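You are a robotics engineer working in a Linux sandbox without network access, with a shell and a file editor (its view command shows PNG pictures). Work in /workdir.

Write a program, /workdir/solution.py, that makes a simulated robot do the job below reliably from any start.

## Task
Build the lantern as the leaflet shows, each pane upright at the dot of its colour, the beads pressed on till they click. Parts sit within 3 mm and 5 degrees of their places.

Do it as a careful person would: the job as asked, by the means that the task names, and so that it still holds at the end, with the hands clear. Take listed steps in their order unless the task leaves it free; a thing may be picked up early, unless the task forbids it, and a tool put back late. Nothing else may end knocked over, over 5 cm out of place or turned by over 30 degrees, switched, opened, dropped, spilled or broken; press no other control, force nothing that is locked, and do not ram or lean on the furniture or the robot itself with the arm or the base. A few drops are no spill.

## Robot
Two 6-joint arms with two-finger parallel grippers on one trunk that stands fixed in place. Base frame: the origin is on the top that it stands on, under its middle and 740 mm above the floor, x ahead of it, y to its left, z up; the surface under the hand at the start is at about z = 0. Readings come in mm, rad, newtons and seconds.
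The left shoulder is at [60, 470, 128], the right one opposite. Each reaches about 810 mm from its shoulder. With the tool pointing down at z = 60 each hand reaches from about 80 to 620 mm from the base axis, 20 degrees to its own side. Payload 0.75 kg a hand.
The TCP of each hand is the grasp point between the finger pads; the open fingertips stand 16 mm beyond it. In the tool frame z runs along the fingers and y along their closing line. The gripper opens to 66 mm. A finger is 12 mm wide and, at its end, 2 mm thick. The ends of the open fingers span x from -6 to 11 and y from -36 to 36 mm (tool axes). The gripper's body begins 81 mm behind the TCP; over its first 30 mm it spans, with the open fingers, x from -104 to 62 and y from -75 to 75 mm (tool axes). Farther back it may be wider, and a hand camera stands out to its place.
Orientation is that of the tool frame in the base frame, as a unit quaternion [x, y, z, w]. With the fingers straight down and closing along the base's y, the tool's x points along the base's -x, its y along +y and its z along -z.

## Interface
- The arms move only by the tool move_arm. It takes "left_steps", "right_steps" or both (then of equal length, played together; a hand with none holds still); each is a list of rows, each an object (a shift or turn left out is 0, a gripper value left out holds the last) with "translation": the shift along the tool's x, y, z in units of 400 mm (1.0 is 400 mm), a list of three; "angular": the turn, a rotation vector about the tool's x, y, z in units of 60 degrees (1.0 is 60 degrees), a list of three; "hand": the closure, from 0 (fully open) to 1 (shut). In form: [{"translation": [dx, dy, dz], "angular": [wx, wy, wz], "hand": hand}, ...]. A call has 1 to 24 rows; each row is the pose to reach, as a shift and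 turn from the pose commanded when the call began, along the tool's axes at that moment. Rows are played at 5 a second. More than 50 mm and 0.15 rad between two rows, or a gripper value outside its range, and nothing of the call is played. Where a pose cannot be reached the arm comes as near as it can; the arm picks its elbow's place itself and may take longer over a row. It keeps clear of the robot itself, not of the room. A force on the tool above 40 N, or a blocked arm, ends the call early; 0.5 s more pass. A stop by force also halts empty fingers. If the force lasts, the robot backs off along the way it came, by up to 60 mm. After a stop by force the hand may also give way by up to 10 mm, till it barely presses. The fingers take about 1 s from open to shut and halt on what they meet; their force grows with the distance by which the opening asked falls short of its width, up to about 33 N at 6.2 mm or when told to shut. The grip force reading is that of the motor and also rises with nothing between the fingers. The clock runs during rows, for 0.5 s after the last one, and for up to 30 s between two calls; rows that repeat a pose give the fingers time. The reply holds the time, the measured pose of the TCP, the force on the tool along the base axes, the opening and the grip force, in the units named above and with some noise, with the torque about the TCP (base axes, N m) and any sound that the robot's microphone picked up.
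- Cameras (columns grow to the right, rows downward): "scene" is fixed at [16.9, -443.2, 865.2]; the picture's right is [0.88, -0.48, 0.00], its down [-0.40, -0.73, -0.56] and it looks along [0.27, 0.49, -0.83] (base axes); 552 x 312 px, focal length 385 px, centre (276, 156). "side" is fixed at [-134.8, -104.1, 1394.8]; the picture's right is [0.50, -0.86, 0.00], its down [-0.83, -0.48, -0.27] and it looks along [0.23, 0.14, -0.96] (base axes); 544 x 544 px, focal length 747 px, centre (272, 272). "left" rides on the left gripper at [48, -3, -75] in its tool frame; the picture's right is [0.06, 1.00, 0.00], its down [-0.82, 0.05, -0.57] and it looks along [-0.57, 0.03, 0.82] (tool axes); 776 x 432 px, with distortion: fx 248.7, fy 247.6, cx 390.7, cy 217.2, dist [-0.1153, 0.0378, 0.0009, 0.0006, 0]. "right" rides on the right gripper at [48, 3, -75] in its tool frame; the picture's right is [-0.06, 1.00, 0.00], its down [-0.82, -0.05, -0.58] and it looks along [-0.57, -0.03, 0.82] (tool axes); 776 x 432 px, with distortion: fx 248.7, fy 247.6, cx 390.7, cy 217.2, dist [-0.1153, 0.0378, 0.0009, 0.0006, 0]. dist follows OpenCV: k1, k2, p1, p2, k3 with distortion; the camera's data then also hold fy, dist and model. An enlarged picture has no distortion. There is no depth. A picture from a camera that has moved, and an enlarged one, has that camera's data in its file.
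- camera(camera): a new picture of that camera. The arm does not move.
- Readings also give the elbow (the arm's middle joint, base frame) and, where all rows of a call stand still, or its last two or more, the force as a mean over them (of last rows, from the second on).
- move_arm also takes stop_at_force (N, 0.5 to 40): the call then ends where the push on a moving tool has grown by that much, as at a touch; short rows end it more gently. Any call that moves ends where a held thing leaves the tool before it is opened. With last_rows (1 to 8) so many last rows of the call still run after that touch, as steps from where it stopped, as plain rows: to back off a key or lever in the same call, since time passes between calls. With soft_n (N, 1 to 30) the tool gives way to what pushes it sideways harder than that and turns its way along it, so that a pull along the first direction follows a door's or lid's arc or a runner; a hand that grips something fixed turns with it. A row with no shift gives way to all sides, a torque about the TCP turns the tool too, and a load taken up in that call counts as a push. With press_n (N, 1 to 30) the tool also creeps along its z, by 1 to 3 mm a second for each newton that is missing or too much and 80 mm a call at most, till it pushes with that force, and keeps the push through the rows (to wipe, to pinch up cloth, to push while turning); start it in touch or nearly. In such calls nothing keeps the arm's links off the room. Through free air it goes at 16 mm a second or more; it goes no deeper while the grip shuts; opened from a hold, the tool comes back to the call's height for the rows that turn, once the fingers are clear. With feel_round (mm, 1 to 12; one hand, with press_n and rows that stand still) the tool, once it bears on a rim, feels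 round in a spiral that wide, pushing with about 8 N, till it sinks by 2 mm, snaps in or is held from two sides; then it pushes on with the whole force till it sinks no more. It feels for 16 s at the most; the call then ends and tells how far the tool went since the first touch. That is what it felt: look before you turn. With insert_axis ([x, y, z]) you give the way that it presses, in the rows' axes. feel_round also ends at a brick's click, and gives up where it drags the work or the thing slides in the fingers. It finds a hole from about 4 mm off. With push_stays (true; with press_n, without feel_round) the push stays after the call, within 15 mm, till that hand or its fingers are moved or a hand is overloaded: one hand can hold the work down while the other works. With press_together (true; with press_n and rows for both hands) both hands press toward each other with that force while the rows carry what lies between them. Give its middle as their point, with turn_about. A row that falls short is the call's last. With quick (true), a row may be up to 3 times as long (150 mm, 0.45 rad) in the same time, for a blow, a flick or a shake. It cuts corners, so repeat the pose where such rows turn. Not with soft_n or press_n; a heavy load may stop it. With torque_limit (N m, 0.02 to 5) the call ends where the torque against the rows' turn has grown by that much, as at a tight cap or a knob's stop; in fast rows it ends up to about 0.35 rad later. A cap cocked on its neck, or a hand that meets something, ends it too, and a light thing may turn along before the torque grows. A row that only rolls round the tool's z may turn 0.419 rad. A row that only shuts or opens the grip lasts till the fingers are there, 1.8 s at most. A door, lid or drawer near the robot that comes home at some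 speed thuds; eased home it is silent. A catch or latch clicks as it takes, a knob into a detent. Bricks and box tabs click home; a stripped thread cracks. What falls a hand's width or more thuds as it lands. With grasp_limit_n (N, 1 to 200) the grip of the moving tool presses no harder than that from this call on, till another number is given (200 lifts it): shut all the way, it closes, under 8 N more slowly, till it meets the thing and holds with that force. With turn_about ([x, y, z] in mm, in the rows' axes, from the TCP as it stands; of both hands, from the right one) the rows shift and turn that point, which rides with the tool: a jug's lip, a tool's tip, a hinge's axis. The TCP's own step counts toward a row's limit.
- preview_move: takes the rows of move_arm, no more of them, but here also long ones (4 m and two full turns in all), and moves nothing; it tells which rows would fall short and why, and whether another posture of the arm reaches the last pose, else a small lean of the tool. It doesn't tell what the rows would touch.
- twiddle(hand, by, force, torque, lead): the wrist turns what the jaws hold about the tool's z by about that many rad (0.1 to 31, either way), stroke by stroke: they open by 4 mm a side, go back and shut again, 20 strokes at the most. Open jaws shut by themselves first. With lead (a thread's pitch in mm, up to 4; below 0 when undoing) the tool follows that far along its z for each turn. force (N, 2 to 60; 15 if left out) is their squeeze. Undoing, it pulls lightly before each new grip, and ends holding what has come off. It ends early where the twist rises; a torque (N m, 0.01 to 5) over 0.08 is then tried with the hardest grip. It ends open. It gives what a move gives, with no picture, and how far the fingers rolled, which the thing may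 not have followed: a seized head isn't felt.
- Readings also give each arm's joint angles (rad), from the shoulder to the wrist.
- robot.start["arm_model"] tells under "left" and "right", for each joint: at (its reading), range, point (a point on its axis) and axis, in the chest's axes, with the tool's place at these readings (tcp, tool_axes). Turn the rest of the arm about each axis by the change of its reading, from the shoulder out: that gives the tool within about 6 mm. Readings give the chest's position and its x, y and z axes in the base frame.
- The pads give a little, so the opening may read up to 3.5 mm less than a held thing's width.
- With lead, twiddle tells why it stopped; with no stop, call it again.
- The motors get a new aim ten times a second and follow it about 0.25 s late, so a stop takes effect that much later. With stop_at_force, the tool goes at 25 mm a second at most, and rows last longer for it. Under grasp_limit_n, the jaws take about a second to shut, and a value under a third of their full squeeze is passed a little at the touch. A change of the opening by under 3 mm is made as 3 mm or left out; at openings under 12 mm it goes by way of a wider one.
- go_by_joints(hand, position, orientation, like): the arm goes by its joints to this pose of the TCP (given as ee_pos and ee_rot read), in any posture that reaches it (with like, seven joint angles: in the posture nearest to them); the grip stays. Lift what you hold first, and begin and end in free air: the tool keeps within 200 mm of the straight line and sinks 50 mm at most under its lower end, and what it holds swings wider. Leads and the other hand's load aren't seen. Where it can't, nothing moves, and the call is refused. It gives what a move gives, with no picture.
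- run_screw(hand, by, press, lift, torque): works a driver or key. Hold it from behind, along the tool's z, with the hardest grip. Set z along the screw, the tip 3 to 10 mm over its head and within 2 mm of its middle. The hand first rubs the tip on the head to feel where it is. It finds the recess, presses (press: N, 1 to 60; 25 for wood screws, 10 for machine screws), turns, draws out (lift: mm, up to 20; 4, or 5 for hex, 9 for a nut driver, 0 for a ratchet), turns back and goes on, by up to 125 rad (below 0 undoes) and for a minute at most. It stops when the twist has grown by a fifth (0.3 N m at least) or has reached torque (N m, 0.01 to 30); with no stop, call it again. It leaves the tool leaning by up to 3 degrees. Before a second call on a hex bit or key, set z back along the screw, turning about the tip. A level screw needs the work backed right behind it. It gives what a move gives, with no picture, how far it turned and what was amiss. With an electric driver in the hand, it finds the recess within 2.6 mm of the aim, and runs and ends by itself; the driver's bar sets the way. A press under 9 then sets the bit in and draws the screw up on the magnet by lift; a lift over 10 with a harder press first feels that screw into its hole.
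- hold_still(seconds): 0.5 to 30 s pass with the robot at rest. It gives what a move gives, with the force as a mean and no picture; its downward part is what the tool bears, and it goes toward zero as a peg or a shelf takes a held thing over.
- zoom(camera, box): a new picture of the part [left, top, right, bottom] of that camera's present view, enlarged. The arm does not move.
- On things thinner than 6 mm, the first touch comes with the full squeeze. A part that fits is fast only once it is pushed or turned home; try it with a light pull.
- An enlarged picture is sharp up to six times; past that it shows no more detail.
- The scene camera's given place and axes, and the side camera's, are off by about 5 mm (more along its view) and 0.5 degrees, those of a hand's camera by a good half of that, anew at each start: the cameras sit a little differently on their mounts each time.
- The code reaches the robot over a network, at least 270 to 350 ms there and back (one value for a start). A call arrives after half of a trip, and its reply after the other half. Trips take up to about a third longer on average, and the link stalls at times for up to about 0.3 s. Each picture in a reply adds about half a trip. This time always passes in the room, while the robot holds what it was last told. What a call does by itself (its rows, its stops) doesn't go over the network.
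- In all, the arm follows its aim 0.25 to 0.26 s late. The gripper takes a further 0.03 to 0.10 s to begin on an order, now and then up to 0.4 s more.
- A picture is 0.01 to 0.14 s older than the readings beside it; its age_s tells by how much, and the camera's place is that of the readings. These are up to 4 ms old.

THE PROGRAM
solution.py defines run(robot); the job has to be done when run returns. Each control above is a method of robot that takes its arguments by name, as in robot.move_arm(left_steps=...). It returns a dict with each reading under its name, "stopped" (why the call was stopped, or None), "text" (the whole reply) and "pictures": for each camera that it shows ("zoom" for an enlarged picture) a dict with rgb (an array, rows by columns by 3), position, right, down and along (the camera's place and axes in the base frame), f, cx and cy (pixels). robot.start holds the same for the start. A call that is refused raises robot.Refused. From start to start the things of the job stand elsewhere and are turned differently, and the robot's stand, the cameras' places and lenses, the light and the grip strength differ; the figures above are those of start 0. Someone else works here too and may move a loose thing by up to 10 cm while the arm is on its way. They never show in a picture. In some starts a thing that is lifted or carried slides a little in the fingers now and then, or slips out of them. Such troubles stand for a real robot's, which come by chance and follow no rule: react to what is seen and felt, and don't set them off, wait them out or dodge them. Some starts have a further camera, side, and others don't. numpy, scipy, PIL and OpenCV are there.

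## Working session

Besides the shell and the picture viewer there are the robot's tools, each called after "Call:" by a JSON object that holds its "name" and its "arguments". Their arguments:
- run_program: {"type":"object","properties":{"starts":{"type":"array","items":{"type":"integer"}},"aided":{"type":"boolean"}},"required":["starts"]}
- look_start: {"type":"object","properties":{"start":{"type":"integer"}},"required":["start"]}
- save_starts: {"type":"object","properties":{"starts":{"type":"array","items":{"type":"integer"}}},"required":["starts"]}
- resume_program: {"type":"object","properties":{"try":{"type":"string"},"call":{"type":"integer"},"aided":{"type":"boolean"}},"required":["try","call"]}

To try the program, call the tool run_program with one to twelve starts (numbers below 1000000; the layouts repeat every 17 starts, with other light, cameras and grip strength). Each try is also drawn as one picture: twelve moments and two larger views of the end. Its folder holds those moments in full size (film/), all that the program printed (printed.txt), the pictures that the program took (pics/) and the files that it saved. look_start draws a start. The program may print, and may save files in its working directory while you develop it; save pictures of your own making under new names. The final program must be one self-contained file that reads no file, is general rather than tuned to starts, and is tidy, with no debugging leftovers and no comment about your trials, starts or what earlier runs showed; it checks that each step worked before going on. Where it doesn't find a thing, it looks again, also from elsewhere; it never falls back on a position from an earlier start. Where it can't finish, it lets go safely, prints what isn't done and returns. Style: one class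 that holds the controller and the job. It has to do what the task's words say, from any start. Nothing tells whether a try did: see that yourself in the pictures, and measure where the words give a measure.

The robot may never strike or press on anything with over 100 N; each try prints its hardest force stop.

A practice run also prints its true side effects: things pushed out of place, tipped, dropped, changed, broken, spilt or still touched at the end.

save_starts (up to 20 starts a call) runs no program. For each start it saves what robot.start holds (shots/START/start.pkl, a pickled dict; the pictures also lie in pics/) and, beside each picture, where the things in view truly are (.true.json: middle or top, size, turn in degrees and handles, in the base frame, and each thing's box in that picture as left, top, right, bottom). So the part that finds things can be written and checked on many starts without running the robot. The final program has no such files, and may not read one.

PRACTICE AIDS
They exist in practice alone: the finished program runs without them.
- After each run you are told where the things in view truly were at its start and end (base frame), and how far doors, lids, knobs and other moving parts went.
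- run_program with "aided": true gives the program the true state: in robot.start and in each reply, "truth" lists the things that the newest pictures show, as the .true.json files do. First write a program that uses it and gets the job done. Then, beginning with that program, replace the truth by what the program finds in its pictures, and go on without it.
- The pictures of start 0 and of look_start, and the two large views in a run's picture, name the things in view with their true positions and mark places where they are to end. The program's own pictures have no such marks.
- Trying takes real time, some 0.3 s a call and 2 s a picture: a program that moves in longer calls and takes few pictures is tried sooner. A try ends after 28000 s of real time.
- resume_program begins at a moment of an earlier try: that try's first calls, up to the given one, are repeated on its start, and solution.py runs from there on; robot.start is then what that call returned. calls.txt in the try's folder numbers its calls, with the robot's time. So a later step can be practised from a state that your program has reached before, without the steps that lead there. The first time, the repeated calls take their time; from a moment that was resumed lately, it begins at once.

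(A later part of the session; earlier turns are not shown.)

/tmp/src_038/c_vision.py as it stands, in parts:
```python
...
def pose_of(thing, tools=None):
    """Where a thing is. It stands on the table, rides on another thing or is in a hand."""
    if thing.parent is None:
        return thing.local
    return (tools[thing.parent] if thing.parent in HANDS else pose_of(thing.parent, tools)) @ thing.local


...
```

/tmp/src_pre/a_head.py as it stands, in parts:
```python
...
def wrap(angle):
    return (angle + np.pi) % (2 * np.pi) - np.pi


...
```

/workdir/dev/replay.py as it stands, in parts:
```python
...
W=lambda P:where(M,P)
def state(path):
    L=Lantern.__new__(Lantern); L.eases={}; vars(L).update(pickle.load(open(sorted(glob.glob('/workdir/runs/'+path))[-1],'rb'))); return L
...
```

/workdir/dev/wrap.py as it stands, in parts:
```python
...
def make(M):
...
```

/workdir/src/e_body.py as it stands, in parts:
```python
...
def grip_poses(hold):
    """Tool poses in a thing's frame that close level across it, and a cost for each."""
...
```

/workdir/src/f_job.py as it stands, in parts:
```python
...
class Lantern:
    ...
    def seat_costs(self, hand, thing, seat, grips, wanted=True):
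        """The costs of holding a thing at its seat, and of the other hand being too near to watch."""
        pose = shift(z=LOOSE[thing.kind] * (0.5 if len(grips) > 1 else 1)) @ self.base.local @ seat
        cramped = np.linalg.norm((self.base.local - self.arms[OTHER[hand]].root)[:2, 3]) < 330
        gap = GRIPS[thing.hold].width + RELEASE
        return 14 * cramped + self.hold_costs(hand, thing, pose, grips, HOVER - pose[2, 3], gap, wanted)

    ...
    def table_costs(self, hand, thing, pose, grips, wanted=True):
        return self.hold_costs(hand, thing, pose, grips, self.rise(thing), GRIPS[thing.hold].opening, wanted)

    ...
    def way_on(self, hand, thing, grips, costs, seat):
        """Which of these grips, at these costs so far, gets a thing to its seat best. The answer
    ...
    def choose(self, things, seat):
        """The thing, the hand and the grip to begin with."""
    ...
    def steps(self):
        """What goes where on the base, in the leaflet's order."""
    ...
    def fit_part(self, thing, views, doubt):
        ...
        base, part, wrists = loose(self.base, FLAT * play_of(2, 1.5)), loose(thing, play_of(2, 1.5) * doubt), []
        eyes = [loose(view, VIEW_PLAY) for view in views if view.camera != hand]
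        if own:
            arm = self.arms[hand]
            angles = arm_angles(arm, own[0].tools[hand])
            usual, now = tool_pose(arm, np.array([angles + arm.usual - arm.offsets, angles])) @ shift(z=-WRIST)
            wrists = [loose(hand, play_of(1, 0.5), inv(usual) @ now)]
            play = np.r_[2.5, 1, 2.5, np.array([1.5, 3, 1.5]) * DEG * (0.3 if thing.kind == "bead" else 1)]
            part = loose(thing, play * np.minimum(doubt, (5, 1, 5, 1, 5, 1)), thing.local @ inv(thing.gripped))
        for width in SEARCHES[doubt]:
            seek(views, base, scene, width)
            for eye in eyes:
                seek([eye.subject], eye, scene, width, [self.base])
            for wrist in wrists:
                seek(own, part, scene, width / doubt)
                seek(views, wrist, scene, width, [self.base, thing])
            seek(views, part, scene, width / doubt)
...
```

```bash
cd /workdir/dev; export OMP_NUM_THREADS=1; cat > t64b.py <<'E'
from replay import *
L=state('038_start64/ck_0346*')
for t in L.scene: vars(t).setdefault('rest',np.eye(4))
names=[(x,z,l) for x,z in GRIPS['pane'].places for l in range(-80,81,10)]
grips,extras=grip_poses('pane')
for h in HANDS: print(h,np.degrees(L.arms[h].offsets),np.degrees(L.arms[h].usual))
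for step in L.steps():
    if step.kind!='pane': continue
    p=next(t for t in L.scene if t.colour==step.colour)
    if p.seated: continue
    print(p.colour,W(L.base.local@step.seat))
    for h in HANDS:
        e=L.seat_costs(h,p,step.seat,grips)
        print(' seat',h,[(int(w),names[g],round(float(e[w,g]),1)) for w,g in zip(*np.nonzero(np.isfinite(e)))])
        e=L.table_costs(h,p,pose_of(p),grips)
        print(' table',h,[(int(w),names[g],round(float(e[w,g]),1)) for w,g in zip(*np.nonzero(np.isfinite(e)))])
    try:
        t,h,g=L.choose([p],step.seat); print(' choose',h,W(g))
        p.parent,p.local=h,inv(g)
        way=L.way_on(h,p,g[None],np.zeros(1),step.seat); print(' way',way.cost,way.spot is not None and (W(way.spot),W(way.taking)))
        L.scene=[t for t in L.scene if t is not p]
    except RuntimeError as e: print(e)
E
python3 t64b.py
```

```text
left [-0.18 -0.46 -0.36  1.93  0.84 -2.63] [-0.18 -0.46 -0.36  1.93  0.84 -2.63]
right [ 0.64  0.16 -0.03 -1.24 -1.07  1.59] [ 0.65  0.14  0.05 -1.29 -0.94  1.73]
blue (460.2 24.0 20.0|0.0 0.0 177.4)
 seat left [(0, (0, 67, -30), 3.2), (0, (-16, 67, -50), 6.6), (0, (-16, 67, -40), 3.1), (1, (16, 67, 40), 4.7), (1, (16, 67, 50), 7.1)]
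 table left []
 seat right []
 table right [(0, (0, 67, -50), 1.9), (0, (0, 67, -40), 1.4), (0, (0, 67, -30), 1.3), (0, (0, 67, -20), 1.4), (0, (0, 67, -10), 1.4), (0, (0, 67, 0), 1.4), (0, (0, 67, 10), 1.8), (0, (-16, 67, -50), 2.3), (0, (-16, 67, -40), 1.4), (0, (-16, 67, -30), 1.3), (0, (-16, 67, -20), 1.4), (0, (-16, 67, -10), 1.4), (0, (-16, 67, 0), 1.3), (0, (-16, 67, 10), 1.7), (0, (16, 67, -50), 1.7), (0, (16, 67, -40), 1.2), (0, (16, 67, -30), 1.2), (0, (16, 67, -20), 1.4), (0, (16, 67, -10), 1.5), (0, (16, 67, 0), 1.5), (0, (16, 67, 10), 1.9), (0, (-21, 42, -50), 2.7), (0, (-21, 42, -40), 1.8), (0, (-21, 42, -30), 1.7), (0, (-21, 42, -20), 1.9), (0, (-21, 42, -10), 2.0), (0, (-21, 42, 0), 1.8), (0, (-21, 42, 10), 2.1), (0, (21, 42, -50), 2.1), (0, (21, 42, -40), 1.5), (0, (21, 42, -30), 1.5), (0, (21, 42, -20), 1.7), (0, (21, 42, -10), 2.1), (0, (21, 42, 0), 2.2), (0, (21, 42, 10), 2.6), (1, (0, 67, -30), 1.1), (1, (0, 67, -20), 1.1), (1, (0, 67, -10), 1.1), (1, (0, 67, 0), 1.7), (1, (0, 67, 40), 2.3), (1, (-16, 67, -40), 1.7), (1, (-16, 67, -30), 1.2), (1, (-16, 67, -20), 1.2), (1, (-16, 67, -10), 1.1), (1, (-16, 67, 0), 1.7), (1, (-16, 67, 40), 2.2), (1, (16, 67, -30), 1.0), (1, (16, 67, -20), 1.1), (1, (16, 67, -10), 1.1), (1, (16, 67, 0), 1.7), (1, (16, 67, 40), 2.4), (1, (16, 67, 50), 3.6), (1, (-21, 42, -40), 2.0), (1, (-21, 42, -30), 1.7), (1, (-21, 42, -20), 1.6), (1, (-21, 42, -10), 1.6), (1, (-21, 42, 0), 2.4), (1, (-21, 42, 40), 2.5), (1, (21, 42, -20), 1.8), (1, (21, 42, -10), 1.5), (1, (21, 42, 0), 2.3), (1, (21, 42, 40), 2.7)]
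 choose right (27.1 0.0 57.3|-0.0 -130.0 -0.0)
 way 13.982997410924447 ('(180.0 0.0 220.0|-14.0 -16.6 -79.1)', '(-4.0 0.0 84.1|173.9 -0.0 46.6)')
red (456.4 -60.0 20.0|0.0 0.0 -2.6)
 seat left []
 table left []
 seat right [(0, (0, 67, 40), 7.6), (0, (16, 67, 40), 4.2), (0, (16, 67, 50), 7.1), (1, (0, 67, -40), 6.5), (1, (0, 67, -30), 3.0), (1, (0, 67, -20), 2.2), (1, (-16, 67, -50), 6.6), (1, (-16, 67, -40), 3.1), (1, (-16, 67, -30), 2.9)]
 table right [(0, (0, 67, -50), 2.3), (0, (0, 67, -40), 1.2), (0, (0, 67, -30), 1.1), (0, (0, 67, -20), 1.4), (0, (0, 67, -10), 1.6), (0, (0, 67, 0), 1.5), (0, (0, 67, 10), 1.7), (0, (-16, 67, -50), 2.4), (0, (-16, 67, -40), 1.3), (0, (-16, 67, -30), 1.2), (0, (-16, 67, -20), 1.4), (0, (-16, 67, -10), 1.5), (0, (-16, 67, 0), 1.4), (0, (-16, 67, 10), 1.6), (0, (16, 67, -50), 2.1), (0, (16, 67, -40), 1.2), (0, (16, 67, -30), 1.1), (0, (16, 67, -20), 1.3), (0, (16, 67, -10), 1.7), (0, (16, 67, 0), 1.6), (0, (16, 67, 10), 1.9), (0, (-21, 42, -50), 2.8), (0, (-21, 42, -40), 1.5), (0, (-21, 42, -30), 1.2), (0, (-21, 42, -20), 1.4), (0, (-21, 42, -10), 1.8), (0, (-21, 42, 0), 1.6), (0, (-21, 42, 10), 1.7), (0, (21, 42, -50), 2.4), (0, (21, 42, -40), 1.4), (0, (21, 42, -30), 1.1), (0, (21, 42, -20), 1.4), (0, (21, 42, -10), 2.0), (0, (21, 42, 0), 2.2), (0, (21, 42, 10), 2.2), (0, (21, 42, 20), 3.1), (1, (0, 67, -40), 1.1), (1, (0, 67, -30), 1.2), (1, (0, 67, -20), 1.1), (1, (0, 67, -10), 1.1), (1, (0, 67, 0), 2.3), (1, (0, 67, 40), 2.3), (1, (-16, 67, -40), 1.2), (1, (-16, 67, -30), 1.2), (1, (-16, 67, -20), 1.1), (1, (-16, 67, -10), 1.1), (1, (-16, 67, 0), 2.3), (1, (-16, 67, 40), 2.2), (1, (16, 67, -40), 1.4), (1, (16, 67, -30), 1.1), (1, (16, 67, -20), 1.1), (1, (16, 67, -10), 1.1), (1, (16, 67, 0), 2.2), (1, (16, 67, 40), 2.5), (1, (16, 67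, 50), 2.8), (1, (-21, 42, -50), 1.3), (1, (-21, 42, -40), 1.4), (1, (-21, 42, -30), 1.4), (1, (-21, 42, -20), 1.2), (1, (-21, 42, -10), 1.3), (1, (-21, 42, 40), 2.3), (1, (21, 42, -40), 1.1), (1, (21, 42, -30), 1.2), (1, (21, 42, -20), 1.2), (1, (21, 42, -10), 1.2), (1, (21, 42, 0), 3.0), (1, (21, 42, 40), 2.6)]
 choose right (-2.7 0.0 84.3|177.3 -0.0 31.3)
 way 2.030726557795324 False
yellow (500.3 -19.9 20.0|0.0 0.0 87.4)
 seat left []
 table left [(0, (0, 67, -60), 2.2), (0, (0, 67, -50), 1.2), (0, (-16, 67, -60), 2.1), (0, (-16, 67, -50), 1.4), (0, (16, 67, -60), 2.3), (0, (16, 67, -50), 1.3), (0, (-21, 42, -60), 2.4), (0, (-21, 42, -50), 1.3), (0, (21, 42, -60), 2.7), (0, (21, 42, -50), 1.4), (0, (21, 42, -40), 1.1), (1, (-16, 67, 60), 3.1), (1, (-21, 42, 60), 3.1), (1, (-21, 42, 70), 3.6)]
 seat right [(0, (0, 67, 40), 8.5), (0, (16, 67, 50), 7.1), (1, (0, 67, -40), 6.5), (1, (-16, 67, -50), 6.4)]
 table right [(0, (0, 67, -50), 1.5), (0, (0, 67, -40), 1.1), (0, (0, 67, -30), 1.1), (0, (0, 67, -20), 1.3), (0, (0, 67, -10), 1.4), (0, (0, 67, 0), 1.5), (0, (0, 67, 10), 2.1), (0, (-16, 67, -50), 1.5), (0, (-16, 67, -40), 1.1), (0, (-16, 67, -30), 1.1), (0, (-16, 67, -20), 1.3), (0, (-16, 67, -10), 1.4), (0, (-16, 67, 0), 1.4), (0, (-16, 67, 10), 2.0), (0, (16, 67, -60), 3.2), (0, (16, 67, -50), 1.4), (0, (16, 67, -40), 1.1), (0, (16, 67, -30), 1.1), (0, (16, 67, -20), 1.2), (0, (16, 67, -10), 1.5), (0, (16, 67, 0), 1.6), (0, (16, 67, 10), 2.2), (0, (-21, 42, -50), 1.8), (0, (-21, 42, -40), 1.1), (0, (-21, 42, -30), 1.2), (0, (-21, 42, -20), 1.3), (0, (-21, 42, -10), 1.6), (0, (-21, 42, 0), 1.7), (0, (-21, 42, 10), 2.7), (0, (21, 42, -50), 1.6), (0, (21, 42, -40), 1.1), (0, (21, 42, -30), 1.1), (0, (21, 42, -20), 1.3), (0, (21, 42, -10), 1.7), (0, (21, 42, 0), 2.1), (0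, (21, 42, 10), 2.7), (1, (0, 67, -30), 1.3), (1, (0, 67, -20), 1.0), (1, (0, 67, -10), 1.0), (1, (0, 67, 0), 1.3), (1, (0, 67, 40), 2.2), (1, (-16, 67, -30), 1.2), (1, (-16, 67, -20), 1.1), (1, (-16, 67, -10), 1.0), (1, (-16, 67, 0), 1.3), (1, (-16, 67, 40), 2.2), (1, (16, 67, -20), 1.2), (1, (16, 67, -10), 1.0), (1, (16, 67, 0), 1.3), (1, (16, 67, 40), 2.2), (1, (16, 67, 50), 3.1), (1, (-21, 42, -20), 6.5), (1, (-21, 42, -10), 1.2), (1, (-21, 42, 0), 1.5), (1, (-21, 42, 40), 2.3), (1, (21, 42, -10), 1.7), (1, (21, 42, 0), 1.5), (1, (21, 42, 40), 2.2)]
 choose right (5.1 0.0 83.4|-0.0 -140.0 -0.0)
 way 3.461873255554564 False
```

```bash
cd /workdir/dev; export OMP_NUM_THREADS=1; python3 slid.py; sed -i 's/np.minimum(doubt, (5, 1, 5, 1, 5, 1))/np.minimum(doubt, (5, 1.5, 5, 2.5, 5, 2.5))/' ../src/f_job.py; python3 slid.py; cat ../src/c_vision.py
```

```text
[np.float64(0.39), np.float64(0.35), np.float64(0.64)]
038_start52 318 True (-4.5 -0.2 17.0|-0.3 4.2 0.2) (4.5 -0.1 -17.2|-0.3 -4.2 -0.3)
[np.float64(0.11), np.float64(0.27), np.float64(0.45)]
038_start52 342 False (0.0 0.0 -0.0|-0.0 -0.0 -0.0) (-0.0 0.0 0.0|-0.0 -0.0 0.0)
[np.float64(0.15), np.float64(0.38), np.float64(0.63)]
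038_start52 381 True (-2.0 -0.1 12.6|-0.0 4.4 0.1) (6.3 0.1 -12.4|-0.0 -4.4 -0.1)
[np.float64(0.41), np.float64(0.46), np.float64(0.68)]
038_start52 407 True (-2.3 -0.2 13.1|-0.0 4.4 -0.1) (6.2 0.2 -13.0|-0.1 -4.4 0.0)
[np.float64(0.14), np.float64(0.25), np.float64(0.93)]
038_start56 200 True (-1.9 -0.9 20.5|-0.6 10.3 0.2) (14.1 -0.6 -19.6|-0.7 -10.3 0.0)
[np.float64(0.32), np.float64(0.46), np.float64(0.77)]
038_start54 143 True (2.6 -1.2 2.5|0.2 -13.4 -0.4) (-2.9 -0.2 -1.8|-6.6 11.6 0.4)
[np.float64(0.39), np.float64(0.35), np.float64(0.64)]
038_start52 318 True (-4.5 -0.3 17.0|-0.4 4.2 0.3) (4.5 -0.2 -17.3|-0.3 -4.2 -0.4)
[np.float64(0.11), np.float64(0.27), np.float64(0.62)]
038_start52 342 True (-4.9 0.8 18.6|-4.5 2.7 -0.9) (2.3 -7.3 -18.8|-4.6 -2.7 0.1)
[np.float64(0.15), np.float64(0.38), np.float64(0.63)]
038_start52 381 True (-1.9 -0.1 12.6|-0.0 4.4 0.1) (6.4 0.1 -12.4|-0.0 -4.4 -0.1)
[np.float64(0.41), np.float64(0.46), np.float64(0.71)]
038_start52 407 True (-2.3 -0.2 13.2|-0.1 4.4 -0.0) (6.2 0.2 -13.0|-0.1 -4.4 0.0)
[np.float64(0.14), np.float64(0.25), np.float64(0.93)]
038_start56 200 True (-1.9 -0.9 20.5|-0.8 10.3 0.2) (14.0 -0.8 -19.6|-0.9 -10.3 -0.1)
[np.float64(0.32), np.float64(0.46), np.float64(0.76)]
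038_start54 143 True (2.3 -1.3 2.1|-0.2 -11.5 -1.3) (-2.5 -0.1 -1.6|-6.1 9.8 1.3)
from b_shapes import *
#<<<

# ---------------------------------------------------------------- pictures

def camera_pose(picture):
    return frame([picture["right"], picture["down"], picture["along"]], picture["position"])


def make_view(picture, balance=1, camera=None):
    """A picture with its camera's pose and the colour that the table has in it."""
    return SimpleNamespace(rgb=picture["rgb"], balance=np.float32(balance), focal=picture["f"],
                           centre=np.array([picture["cx"], picture["cy"]]), pose=camera_pose(picture),
                           camera=camera, maps={}, tools={}, robot=[])


def table_grey(picture):
    """The colour of the bare table, which is most of what lies between the arms."""
    view = make_view(picture)
    pixels = project(view, np.array(list(itertools.product(range(0, 450, 10), range(-450, 450, 10), [0]))))
    colours = sample(view.rgb, pixels[None, inside(view, pixels)])[0]
    top, low = colours.max(axis=1), colours.min(axis=1)
    return np.median(colours[(top > 60) & (top - low < 0.25 * top)], axis=0)


def colour_map(view, colour, level=0):
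    """How much each pixel looks like this colour, from 0 to 255, in a picture halved level times."""
    if (colour, level) in view.maps:
        return view.maps[colour, level]
    if level:
        likeness = cv2.pyrDown(colour_map(view, colour, level - 1))
    elif colour == "dot":
        likeness = np.max([colour_map(view, name) for name in PANE_COLOURS], axis=0)
    else:
        middle, play = COLOURS[colour][:2]
        pale, vivid, dark, bright = np.log(np.float32(COLOURS[colour][2:]))
        smooth = cv2.GaussianBlur(view.rgb / view.balance, (0, 0), 0.8)
        hue, *others = cv2.split(cv2.cvtColor(smooth, cv2.COLOR_RGB2HSV))
        saturation, value = np.log(others[0] + 0.003), np.log(others[1] + 0.003)
        margins = [(play - np.abs(np.abs(np.abs(hue - middle) - 180) - 180)) / 6,
                   np.minimum(saturation - pale, vivid - saturation) / 0.35,
                   np.minimum(value - dark, bright - value) / 0.45]
        likeness = (255 * np.clip(0.5 + np.minimum.reduce(margins), 0, 1)).astype(np.uint8)
    view.maps[colour, level] = likeness
    return likeness


def project(view, points):
    local = apply(inv(view.pose), points)
    return view.centre + view.focal * local[..., :2] / np.maximum(local[..., 2:], 1.0)


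def inside(view, pixels, rim=4):
    return np.all((pixels > rim) & (pixels < np.array(view.rgb.shape[1::-1]) - rim), axis=-1)


def sample(image, pixels):
    """An image's values at a two-dimensional array of pixel places."""
    places = (pixels - 0.5).astype(np.float32)
    return np.float32(cv2.remap(image, places, None, cv2.INTER_LINEAR, borderMode=cv2.BORDER_REPLICATE))


def hidden(points, eye, pose, boxes, own=False):
    """Which points these boxes hide from the eye. A box doesn't hide its own skin."""
    back = inv(pose)
    start = apply(back, points)[:, None]
    way = apply(back, eye) - start + 1e-9
    cuts = (boxes[:, 0] + 0.3 - start) / way, (boxes[:, 1] - 0.3 - start) / way
    hit = np.maximum(np.minimum(*cuts).max(axis=2), 0) < np.minimum(np.maximum(*cuts).min(axis=2), 1)
    if own:
        hit &= ~np.all((start > boxes[:, 0] - 0.3) & (start < boxes[:, 1] + 0.3), axis=2)
    return hit.any(axis=1)


def pose_of(thing, tools=None):
    """Where a thing is. It stands on the table, rides on another thing or is in a hand."""
    if thing.parent is None:
        return thing.local
    return (tools[thing.parent] if thing.parent in HANDS else pose_of(thing.parent, tools)) @ thing.local


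def outline(view, thing, scene, most=300):
    """Points along those edges of a thing that the view should show."""
    pose, eye, rows = pose_of(thing, view.tools), view.pose[:3, 3], thing.shape.edges
    sight = apply(inv(pose), eye) - rows[:, :3]
    front, other = np.sum(sight * rows[:, 6:9], axis=1) > 0, np.sum(sight * rows[:, 9:12], axis=1) > 0
    index = np.flatnonzero(np.where(rows[:, 15] > 0, front | other, front ^ other))
    ends = project(view, apply(pose, rows[index, :6].reshape(-1, 2, 3)))
    lengths = np.minimum(np.linalg.norm(ends[:, 1] - ends[:, 0], axis=1), 1200) / 3 + 1e-9
    places = np.interp(np.arange(0.5, lengths.sum()), np.r_[0, np.cumsum(lengths)], np.arange(len(index) + 1))
    index, part = index[places.astype(int)], places[:, None] % 1
    points = apply(pose, rows[index, :3] * (1 - part) + rows[index, 3:6] * part)
    keep = np.flatnonzero(inside(view, project(view, points)))
    keep = keep[::len(keep) // (2 * most) + 1]
    keep = keep[~hidden(points[keep], eye, pose, thing.shape.boxes, own=True)]
    for solid in view.robot + [(pose_of(t, view.tools), t.shape.boxes) for t in scene if t is not thing]:
        keep = keep[~hidden(points[keep], eye, *solid)]
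    keep = keep[::len(keep) // most + 1]
    index, points = index[keep], points[keep]
    pixels = project(view, points)
    along = unit(project(view, points + 0.1 * unit(rows[index, 3:6] - rows[index, :3]) @ pose[:3, :3].T) - pixels)
    normals = along[:, ::-1] * (-1, 1)
    outward = np.sum(normals * (project(view, points + 0.1 * rows[index, 12:15] @ pose[:3, :3].T) - pixels), axis=1)
    painted = np.all(rows[index, 6:9] == rows[index, 9:12], axis=1)
    return SimpleNamespace(view=view, thing=thing, points=points, pixels=pixels,
                           normals=normals * np.where(outward < 0, -1, 1)[:, None], colours=thing.shape.colours[index],
                           outer=((front ^ other)[index] | painted) & np.any(rows[index, 12:15] != 0, axis=1))


def colour_step(line, moves, level, reach):
    """How much of their colour lies inside and outside the points of an outline, for each of
    several ways to move them. The picture is halved level times."""
    pixels = (line.pixels + moves - 0.5) / 2 ** level + 0.5
    sides = np.zeros((2,) + moves.shape[:2])
    for colour in np.unique(line.colours):
        image, rows = colour_map(line.view, colour, level), line.colours == colour
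        sides[:, :, rows] = [sample(image, pixels[:, rows] + side * reach * line.normals[rows]) for side in (-1, 1)]
    return sides / 255


def edge_candidates(line, reach, count=3):
    """The offsets in pixels of the clearest edges across each point, and how well each would do."""
    steps = np.arange(-reach - 3, reach + 3.1, 0.5)
    across = line.pixels[:, None] + steps[:, None] * line.normals[:, None]
    along = line.normals[:, None, ::-1] * (-1, 1)
    profile = np.mean([sample(line.view.rgb, across + side * along) for side in (-1.5, 0, 1.5)], axis=0)
    profile /= line.view.balance
    slope = np.linalg.norm(gaussian_filter1d(profile, 1.4, axis=1, order=1), axis=2)
    slope /= profile.mean(axis=2) + 0.3
    middle = slope[:, 1:-1]
    peaks = middle * ((middle > slope[:, :-2]) & (middle >= slope[:, 2:]) & (np.abs(steps[1:-1]) <= reach))
    best = np.argsort(-peaks, axis=1)[:, :count]
    before, peak, after = (np.take_along_axis(slope, best + i, axis=1) for i in range(3))
    offsets = steps[best + 1] + 0.25 * np.clip((before - after) / np.minimum(before - 2 * peak + after, -1e-9), -1, 1)
    within = colour_step(line, offsets.T[..., None] * line.normals, 0, 2.5)[0].T
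    return offsets, np.clip(np.take_along_axis(peaks, best, axis=1) / 0.025 - 0.2, 0, 1) * (0.25 + 0.75 * within)


# ---------------------------------------------------------------- fitting

WRIST = 200.0       # from the TCP back to the point that the hand turns about


def loose(subject, play, moved=np.eye(4)):
    """An unknown: a thing, a view or a hand whose pose may be off by a play, and which may have been
    moved already. A play is six standard deviations, of shifts and turns in the carrier's axes."""
    return SimpleNamespace(subject=subject, play=play, moved=untwist(moved) / np.maximum(play, 1e-9))


def is_view(subject):
    return hasattr(subject, "rgb")


def rides_on(thing, carrier):
    return thing is carrier or (thing.parent not in (None,) + HANDS and rides_on(thing.parent, carrier))


def pivot(subject, view):
    """The frame in which a play is meant."""
    if is_view(subject):
        return subject.pose
    if subject in HANDS:
        return view.tools[subject] @ shift(z=-WRIST)
    carrier = pose_of(subject, view.tools) @ inv(subject.local)
    return carrier if subject.parent in HANDS else carrier @ shift(*subject.local[:3, 3])


def nudge(unknown, step, views):
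    """Moves an unknown by a step in units of its play."""
    subject = unknown.subject
    unknown.moved = unknown.moved + step
    for view in views if subject in HANDS else views[:1]:
        about = pivot(subject, view)
        move = about @ twist(step * unknown.play) @ inv(about)
        if is_view(subject):
            subject.pose = move @ subject.pose
        elif subject in HANDS:
            view.tools[subject] = move @ view.tools[subject]
            view.pose = move @ view.pose if view.camera == subject else view.pose
        else:
            pose = pose_of(subject, view.tools)
            subject.local = subject.local @ inv(pose) @ move @ pose


def sense(subject, line):
    """Whether an outline moves with something (1), against it (-1) or not at all."""
    if subject in HANDS:
        return (line.thing.parent == subject) - (line.view.camera == subject)
    return -1 if subject is line.view else int(rides_on(line.thing, subject))


def pixel_slopes(line, unknowns):
    """How the pixels of an outline move with each unknown, per unit of its play."""
    slopes = np.zeros((len(line.points), 2, len(unknowns), 6))
    for i, unknown in enumerate(unknowns):
        if sense(unknown.subject, line):
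            about = pivot(unknown.subject, line.view)
            axes = about[:3, :3].T[:, None] * sense(unknown.subject, line)
            turned = np.cross(axes, line.points - about[:3, 3])
            moves = np.concatenate([np.broadcast_to(axes, turned.shape), turned]) * unknown.play[:, None, None]
            slopes[:, :, i] = np.moveaxis(project(line.view, line.points + 1e-3 * moves) - line.pixels, 0, -1) * 1e3
    return slopes.reshape(len(line.points), 2, 6 * len(unknowns))


def outlines(views, carriers, scene, most):
    """The outlines of some things and of what rides on them."""
    things = [t for t in scene if any(rides_on(t, carrier) for carrier in carriers)]
    lines = [outline(view, thing, scene, most) for view in views for thing in things]
    return [line for line in lines if line.outer.sum() > 3]


def seek(views, unknown, scene, width=1.0, things=None):
    """Moves one unknown, within its play times width, to where its outlines, or those of these
    things, best part the colours. Returns how well they then do, from 0 to 1."""
    lines = [line for line in outlines(views, things or [unknown.subject], scene, 120) if sense(unknown.subject, line)]
    if not lines:
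        return 0.0
    slopes = [pixel_slopes(line, [unknown]) * width for line in lines]
    across = np.vstack([np.einsum("np,npk->nk", line.normals, s) for line, s in zip(lines, slopes)])
    spread, ways = np.linalg.eigh(across.T @ across / len(across))
    spread = np.sqrt(np.maximum(spread, 1e-9))
    rng = np.random.default_rng(0)
    tries = np.vstack([np.zeros(6), rng.normal(0, 1.3, (900, 6))])
    top = int(np.clip(np.log2(spread[-1] / 3), 1, 4))
    for level in [top] + list(range(top, 0, -1)) + [1]:
        gain = sum(np.subtract(*colour_step(line, np.moveaxis(s @ tries.T, -1, 0), level, 1.2)) @ line.outer
                   for line, s in zip(lines, slopes)) / sum(line.outer.sum() for line in lines)
        order = np.argsort(0.003 * np.sum(tries ** 2, axis=1) - gain)
        best = tries[order[:12]]
        jitter = rng.normal(size=(300, 6)) * np.minimum(0.5, 0.6 * 2 ** level / spread) * rng.uniform(0.2, 1, (300, 1))
        tries = np.vstack([best, best[np.arange(300) % 12] + jitter @ ways.T])
    nudge(unknown, best[0] * width, views)
    return float(gain[order[0]])


def refine(views, unknowns, scene, things=None, firm=1.0, reaches=(6, 3, 2)):
    """Fits the unknowns to the edges in the views, holding them by firm times their play to where
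    they began. Returns, for each thing, the share of its outline that was found and the number of
    points looked at."""
    shares = collections.defaultdict(lambda: (0.0, 0))
    for reach in reaches:
        lines = outlines(views, things or [unknown.subject for unknown in unknowns], scene, 300)
        if not lines:
            return shares
        slopes = np.vstack([np.einsum("np,npk->nk", line.normals, pixel_slopes(line, unknowns)) for line in lines])
        offsets, merits = map(np.vstack, zip(*(edge_candidates(line, reach) for line in lines)))
        moved = np.concatenate([unknown.moved for unknown in unknowns])
        step, rows = np.zeros_like(moved), np.arange(len(slopes))
        for scale in np.geomspace(reach, max(0.6, reach / 4), 6):
            weights = merits * np.exp(-0.5 * ((offsets - (slopes @ step)[:, None]) / scale) ** 2)
            choice = weights.argmax(axis=1)
            weighted = slopes.T * weights[rows, choice] * (firm / max(1.0, scale)) ** 2
            step = np.linalg.solve(weighted @ slopes + np.eye(len(step)), weighted @ offsets[rows, choice] - moved)
        for unknown, six in zip(unknowns, step.reshape(-1, 6)):
            nudge(unknown, six, views)
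    found = (merits * (np.abs(offsets - (slopes @ step)[:, None]) < 1.2)).max(axis=1) > 0.35
    owners = np.concatenate([np.where(line.outer, id(line.thing), 0) for line in lines])
    shares.update({owner: (found[owners == owner].mean(), np.sum(owners == owner)) for owner in set(owners)})
    return shares


def fit(views, unknown, scene, widths, things=None):
    """Seeks one unknown at these widths in turn and then refines it. Returns how well it parts the
    colours, and what refine returns."""
    gains = [seek(views, unknown, scene, width, things) for width in widths]
    return gains[-1], refine(views, [loose(unknown.subject, unknown.play * widths[-1])], scene, things)


# ---------------------------------------------------------------- finding things on the table

CELL = 4.0
GRID_FROM, GRID_SIZE = np.array([-260.0, -760.0]), (270, 380)


def evidence(views, colour, z, known):
    """A map of the plane at height z: how much the views agree on this colour there."""
    if (colour, z) not in known:
        total = weight = 0
        rows, columns = np.ogrid[:GRID_SIZE[1], :GRID_SIZE[0]]
        flags = cv2.INTER_LINEAR | cv2.WARP_INVERSE_MAP
        for view in views:
            rays = inv(view.pose)[:3] @ [[CELL, 0, GRID_FROM[0]], [0, CELL, GRID_FROM[1]], [0, 0, z], [0, 0, 1]]
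            lens = np.array([[view.focal, 0, view.centre[0] - 0.5], [0, view.focal, view.centre[1] - 0.5], [0, 0, 1]])
            ahead = rays[2, 0] * columns + rays[2, 1] * rows + rays[2, 2] > 50
            found, free = (cv2.warpPerspective(image, lens @ rays, GRID_SIZE, flags=flags) / 255
                           for image in (colour_map(view, colour), 255 - colour_map(view, "robot")))
            total, weight = total + found * ahead, weight + np.maximum(found, free) * ahead
        known[colour, z] = (total / (weight + 0.2 + 0.08 * len(views))).astype(np.float32)
    return known[colour, z]


def likely_places(views, form, known, scene):
    """Poses for a shape on the table, the likeliest first, that leave room for what is in the
    scene by the time that each is asked for."""
    turns = turn(Z, np.arange(0, 360 / form.symmetry, 15 if form.symmetry > 1 else 10) * DEG)
    scores = np.zeros((len(turns),) + GRID_SIZE[::-1], np.float32)
    for score, turned in zip(scores, turns):
        for weight, colour, points in form.signs:
            for x, y, z in apply(turned, points):
                found, moved = evidence(views, colour, round(z), known), np.c_[np.eye(2), (-x / CELL, -y / CELL)]
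                score += weight / len(points) * cv2.warpAffine(found, moved, GRID_SIZE)
    best, radius = scores.max(axis=0), np.abs(form.boxes[0, :, :2]).min()
    while True:
        for thing in scene:
            if thing.parent is None:
                foot = cv2.convexHull(np.int32((apply(thing.local, thing.shape.cloud)[:, :2] - GRID_FROM) / CELL + 0.5))
                cv2.fillConvexPoly(best, foot, -9)
                cv2.polylines(best, [foot], True, -9, int(1.2 * radius / CELL) + 1)
        row, column = np.unravel_index(best.argmax(), best.shape)
        cv2.circle(best, (int(column), int(row)), int(max(20, 0.8 * np.abs(form.boxes[0, :, :2]).max()) / CELL), -9, -1)
        yield shift(*GRID_FROM + CELL * np.array([column, row])) @ turns[scores[:, row, column].argmax()]
```

View /workdir/m1.png

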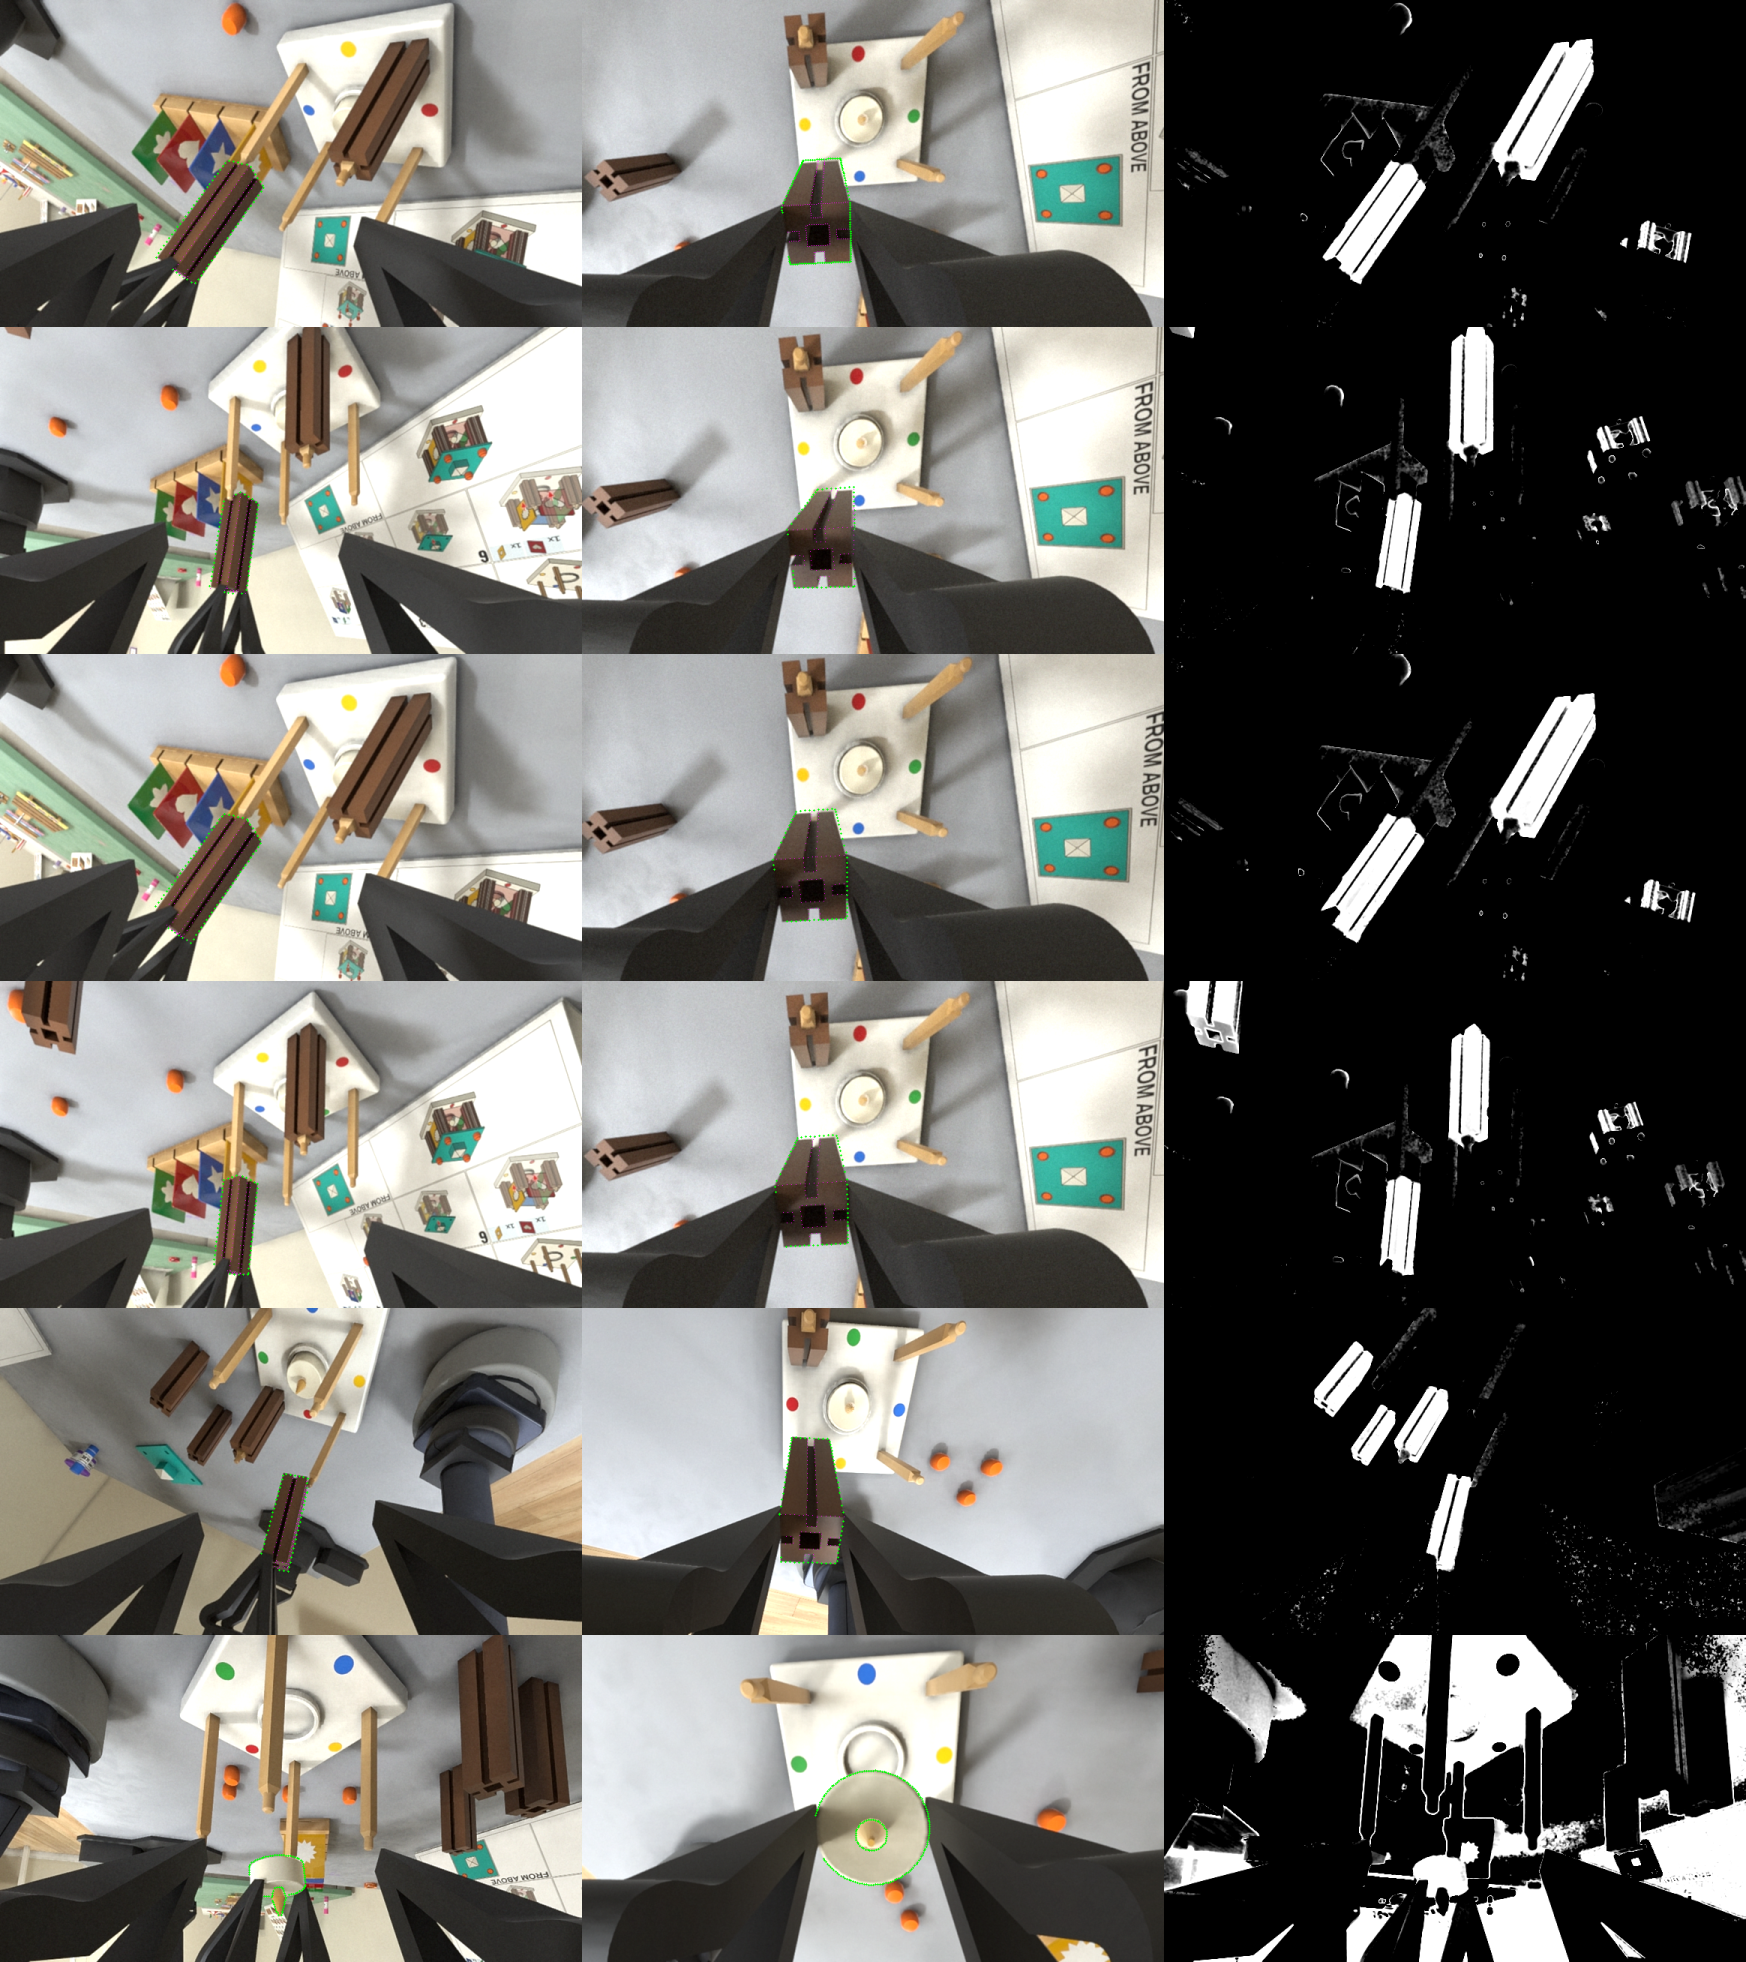

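```bash
cd /workdir; cp dev/stub.py solution.py; rm -rf /tmp/src_039; cp -r src /tmp/src_039; python3 -c "
import sys; sys.path[:0]=['src','dev']
import f_job, wrap; wrap.make(f_job); print('ok')"; cat dev/traces.py
```

```text
ok
from wrap import where
W=lambda P:where(M,P)
def spy(name):
    f=getattr(M,name); f=getattr(f,'orig',f)
    def g(*a,**k): r=f(*a,**k); setattr(M,'last_'+name,r); setattr(M,'args_'+name,a); return r
    g.orig=f; setattr(M,name,g); import c_vision; hasattr(c_vision,name) and setattr(c_vision,name,g)
for n in('seek','refine','solve_errors'): spy(n)
shares=lambda s:' '.join(f'{t.kind[:2]}{int(100*M.last_refine[id(t)][0])}/{M.last_refine[id(t)][1]}' for t in s.scene if M.last_refine[id(t)][1])
trace('find_base',lambda s,a,r:W(r.local))
trace('calibrate',lambda s,a,r:f'{r} {W(s.base.local)} {s.dots} {M.last_solve_errors[2] if r else 0}')
trace('find',lambda s,a,r:a[0]+' '+' '.join(f'{t.likeness:.2f}@{t.local[0,3]:.0f},{t.local[1,3]:.0f}' for t in r))
trace('find_panes',lambda s,a,r:' '.join(f'{t.colour}:{t.likeness:.2f}' for t in s.scene if t.parent is a[0]))
trace('survey',lambda s,a,r:s.save('survey'))
trace('locate',lambda s,a,r:(s.draw(a[1],'locate_'+a[0].kind),f'{a[0].kind} {r} gain {M.last_seek:.2f} {shares(s)} {W(a[0].local)}')[1])
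trace('settle',lambda s,a,r:None if r else f'{r} {a[0]} miss {(s.tool(a[0])-a[1])[:3,3]} lead {np.round(s.drives[a[0]].lead*1000)}')
trace('route',lambda s,a,r:None if len(r)<4 else f'{a[0]} {len(r)} legs')
trace('travel',lambda s,a,r:None)
def note(s,hand,seat,tag,foot=None):
    if hand is None: return s.log('  ',tag)
    P=s.load(hand).local if s.load(hand) else M.shift(*foot)@M.inv(M.shift(*-seat[:3,3])@seat); pose=seat if foot is not None else s.over(hand,seat,0)
    P=M.inv(pose@P)@s.tool(hand)@P; s.log('  ',tag,W(P),'F',*np.round(s.reply[hand+'_wrist_force']).astype(int))
Dev.note=note
trace('choose',lambda s,a,r:f'{r[0].kind} {r[1]} at {W(M.pose_of(r[0]))} tilt {np.degrees(np.arccos(-r[2][2,2])):.0f}')
trace('close_on',lambda s,a,r:f'gap {s.gap(a[0])} force {s.reply[a[0]+"_gripper_force"]} {W(a[1].local)}')
def fitted(s,a,r): s._f.append(f'{r.doubt}:{int(100*r.share)}'); M.fits.append((r,M.args_refine[0],M.last_refine))
trace('fit_part',fitted)
def chosen(s,a):
    r,v,M.last_refine=next((f for f in M.fits if f[0].poses[0] is s.scene[0].local),M.fits[0]); return v
def before_measure(s,a): s._f=[]; M.fits=[]; s._b=(a[0].local.copy(),s.base.local.copy(),s.tools())
wr=lambda s,t:(s.tool(t.parent)-s._b[2][t.parent])[:3,3].round(1) if t.parent in M.HANDS else ''
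trace('measure',lambda s,a,r:(s.draw(chosen(s,a),'measure_'+a[0].kind),f'{r} part {W(a[0].local@M.inv(s._b[0]))} base {W(M.inv(s._b[1])@s.base.local)} wr {wr(s,a[0])} S{int(100*M.last_refine[id(a[0])][0])} {"/".join(s._f) if len(s._f)>1 else ""} {shares(s)} {[round(float(np.degrees(p.local[1,0])),1) for p in s.scene if p.seated and p.kind=="post"]}')[1],before_measure)
trace('take',lambda s,a,r:s.save('took_'+a[1].kind))
trace('line_up',lambda s,a,r:(setattr(s,'lined',(a[0],r)),s.save('lined'),delattr(s,'lined'))[1])
trace('do',lambda s,a,r:s.save('fit_'+a[0].kind))
trace('check',lambda s,a,r:r)
trace('press_top',lambda s,a,r:'')
trace('enter',lambda s,a,r:r)
trace('clear',lambda s,a,r:None)
trace('hand_over',lambda s,a,r:s.save('handed'))
trace('set_down',lambda s,a,r:s.save('set'))
trace('follow_base',lambda s,a,r:W(s.base.local))
trace('take_stock',lambda s,a,r:(s.draw(a[0],'stock') if not r or s.floor==0 else 0,r)[1])
trace('insert',lambda s,a,r:a[1].thing is not None)
trace('advance',lambda s,a,r:None)
trace('recover',lambda s,a,r:s.save('recovered'),lambda s,a:s.save('trouble'))
trace('find_fallen',lambda s,a,r:f'{r} '+' '.join(f'{t.likeness:.2f}@{W(t.local)}' for t in s.scene[len(s.scene)-r:]))
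trace('try_out',lambda s,a,r:f'{r.likeness:.2f} {W(r.local)}' if abs(r.local[2,2])<.5 else None)
```

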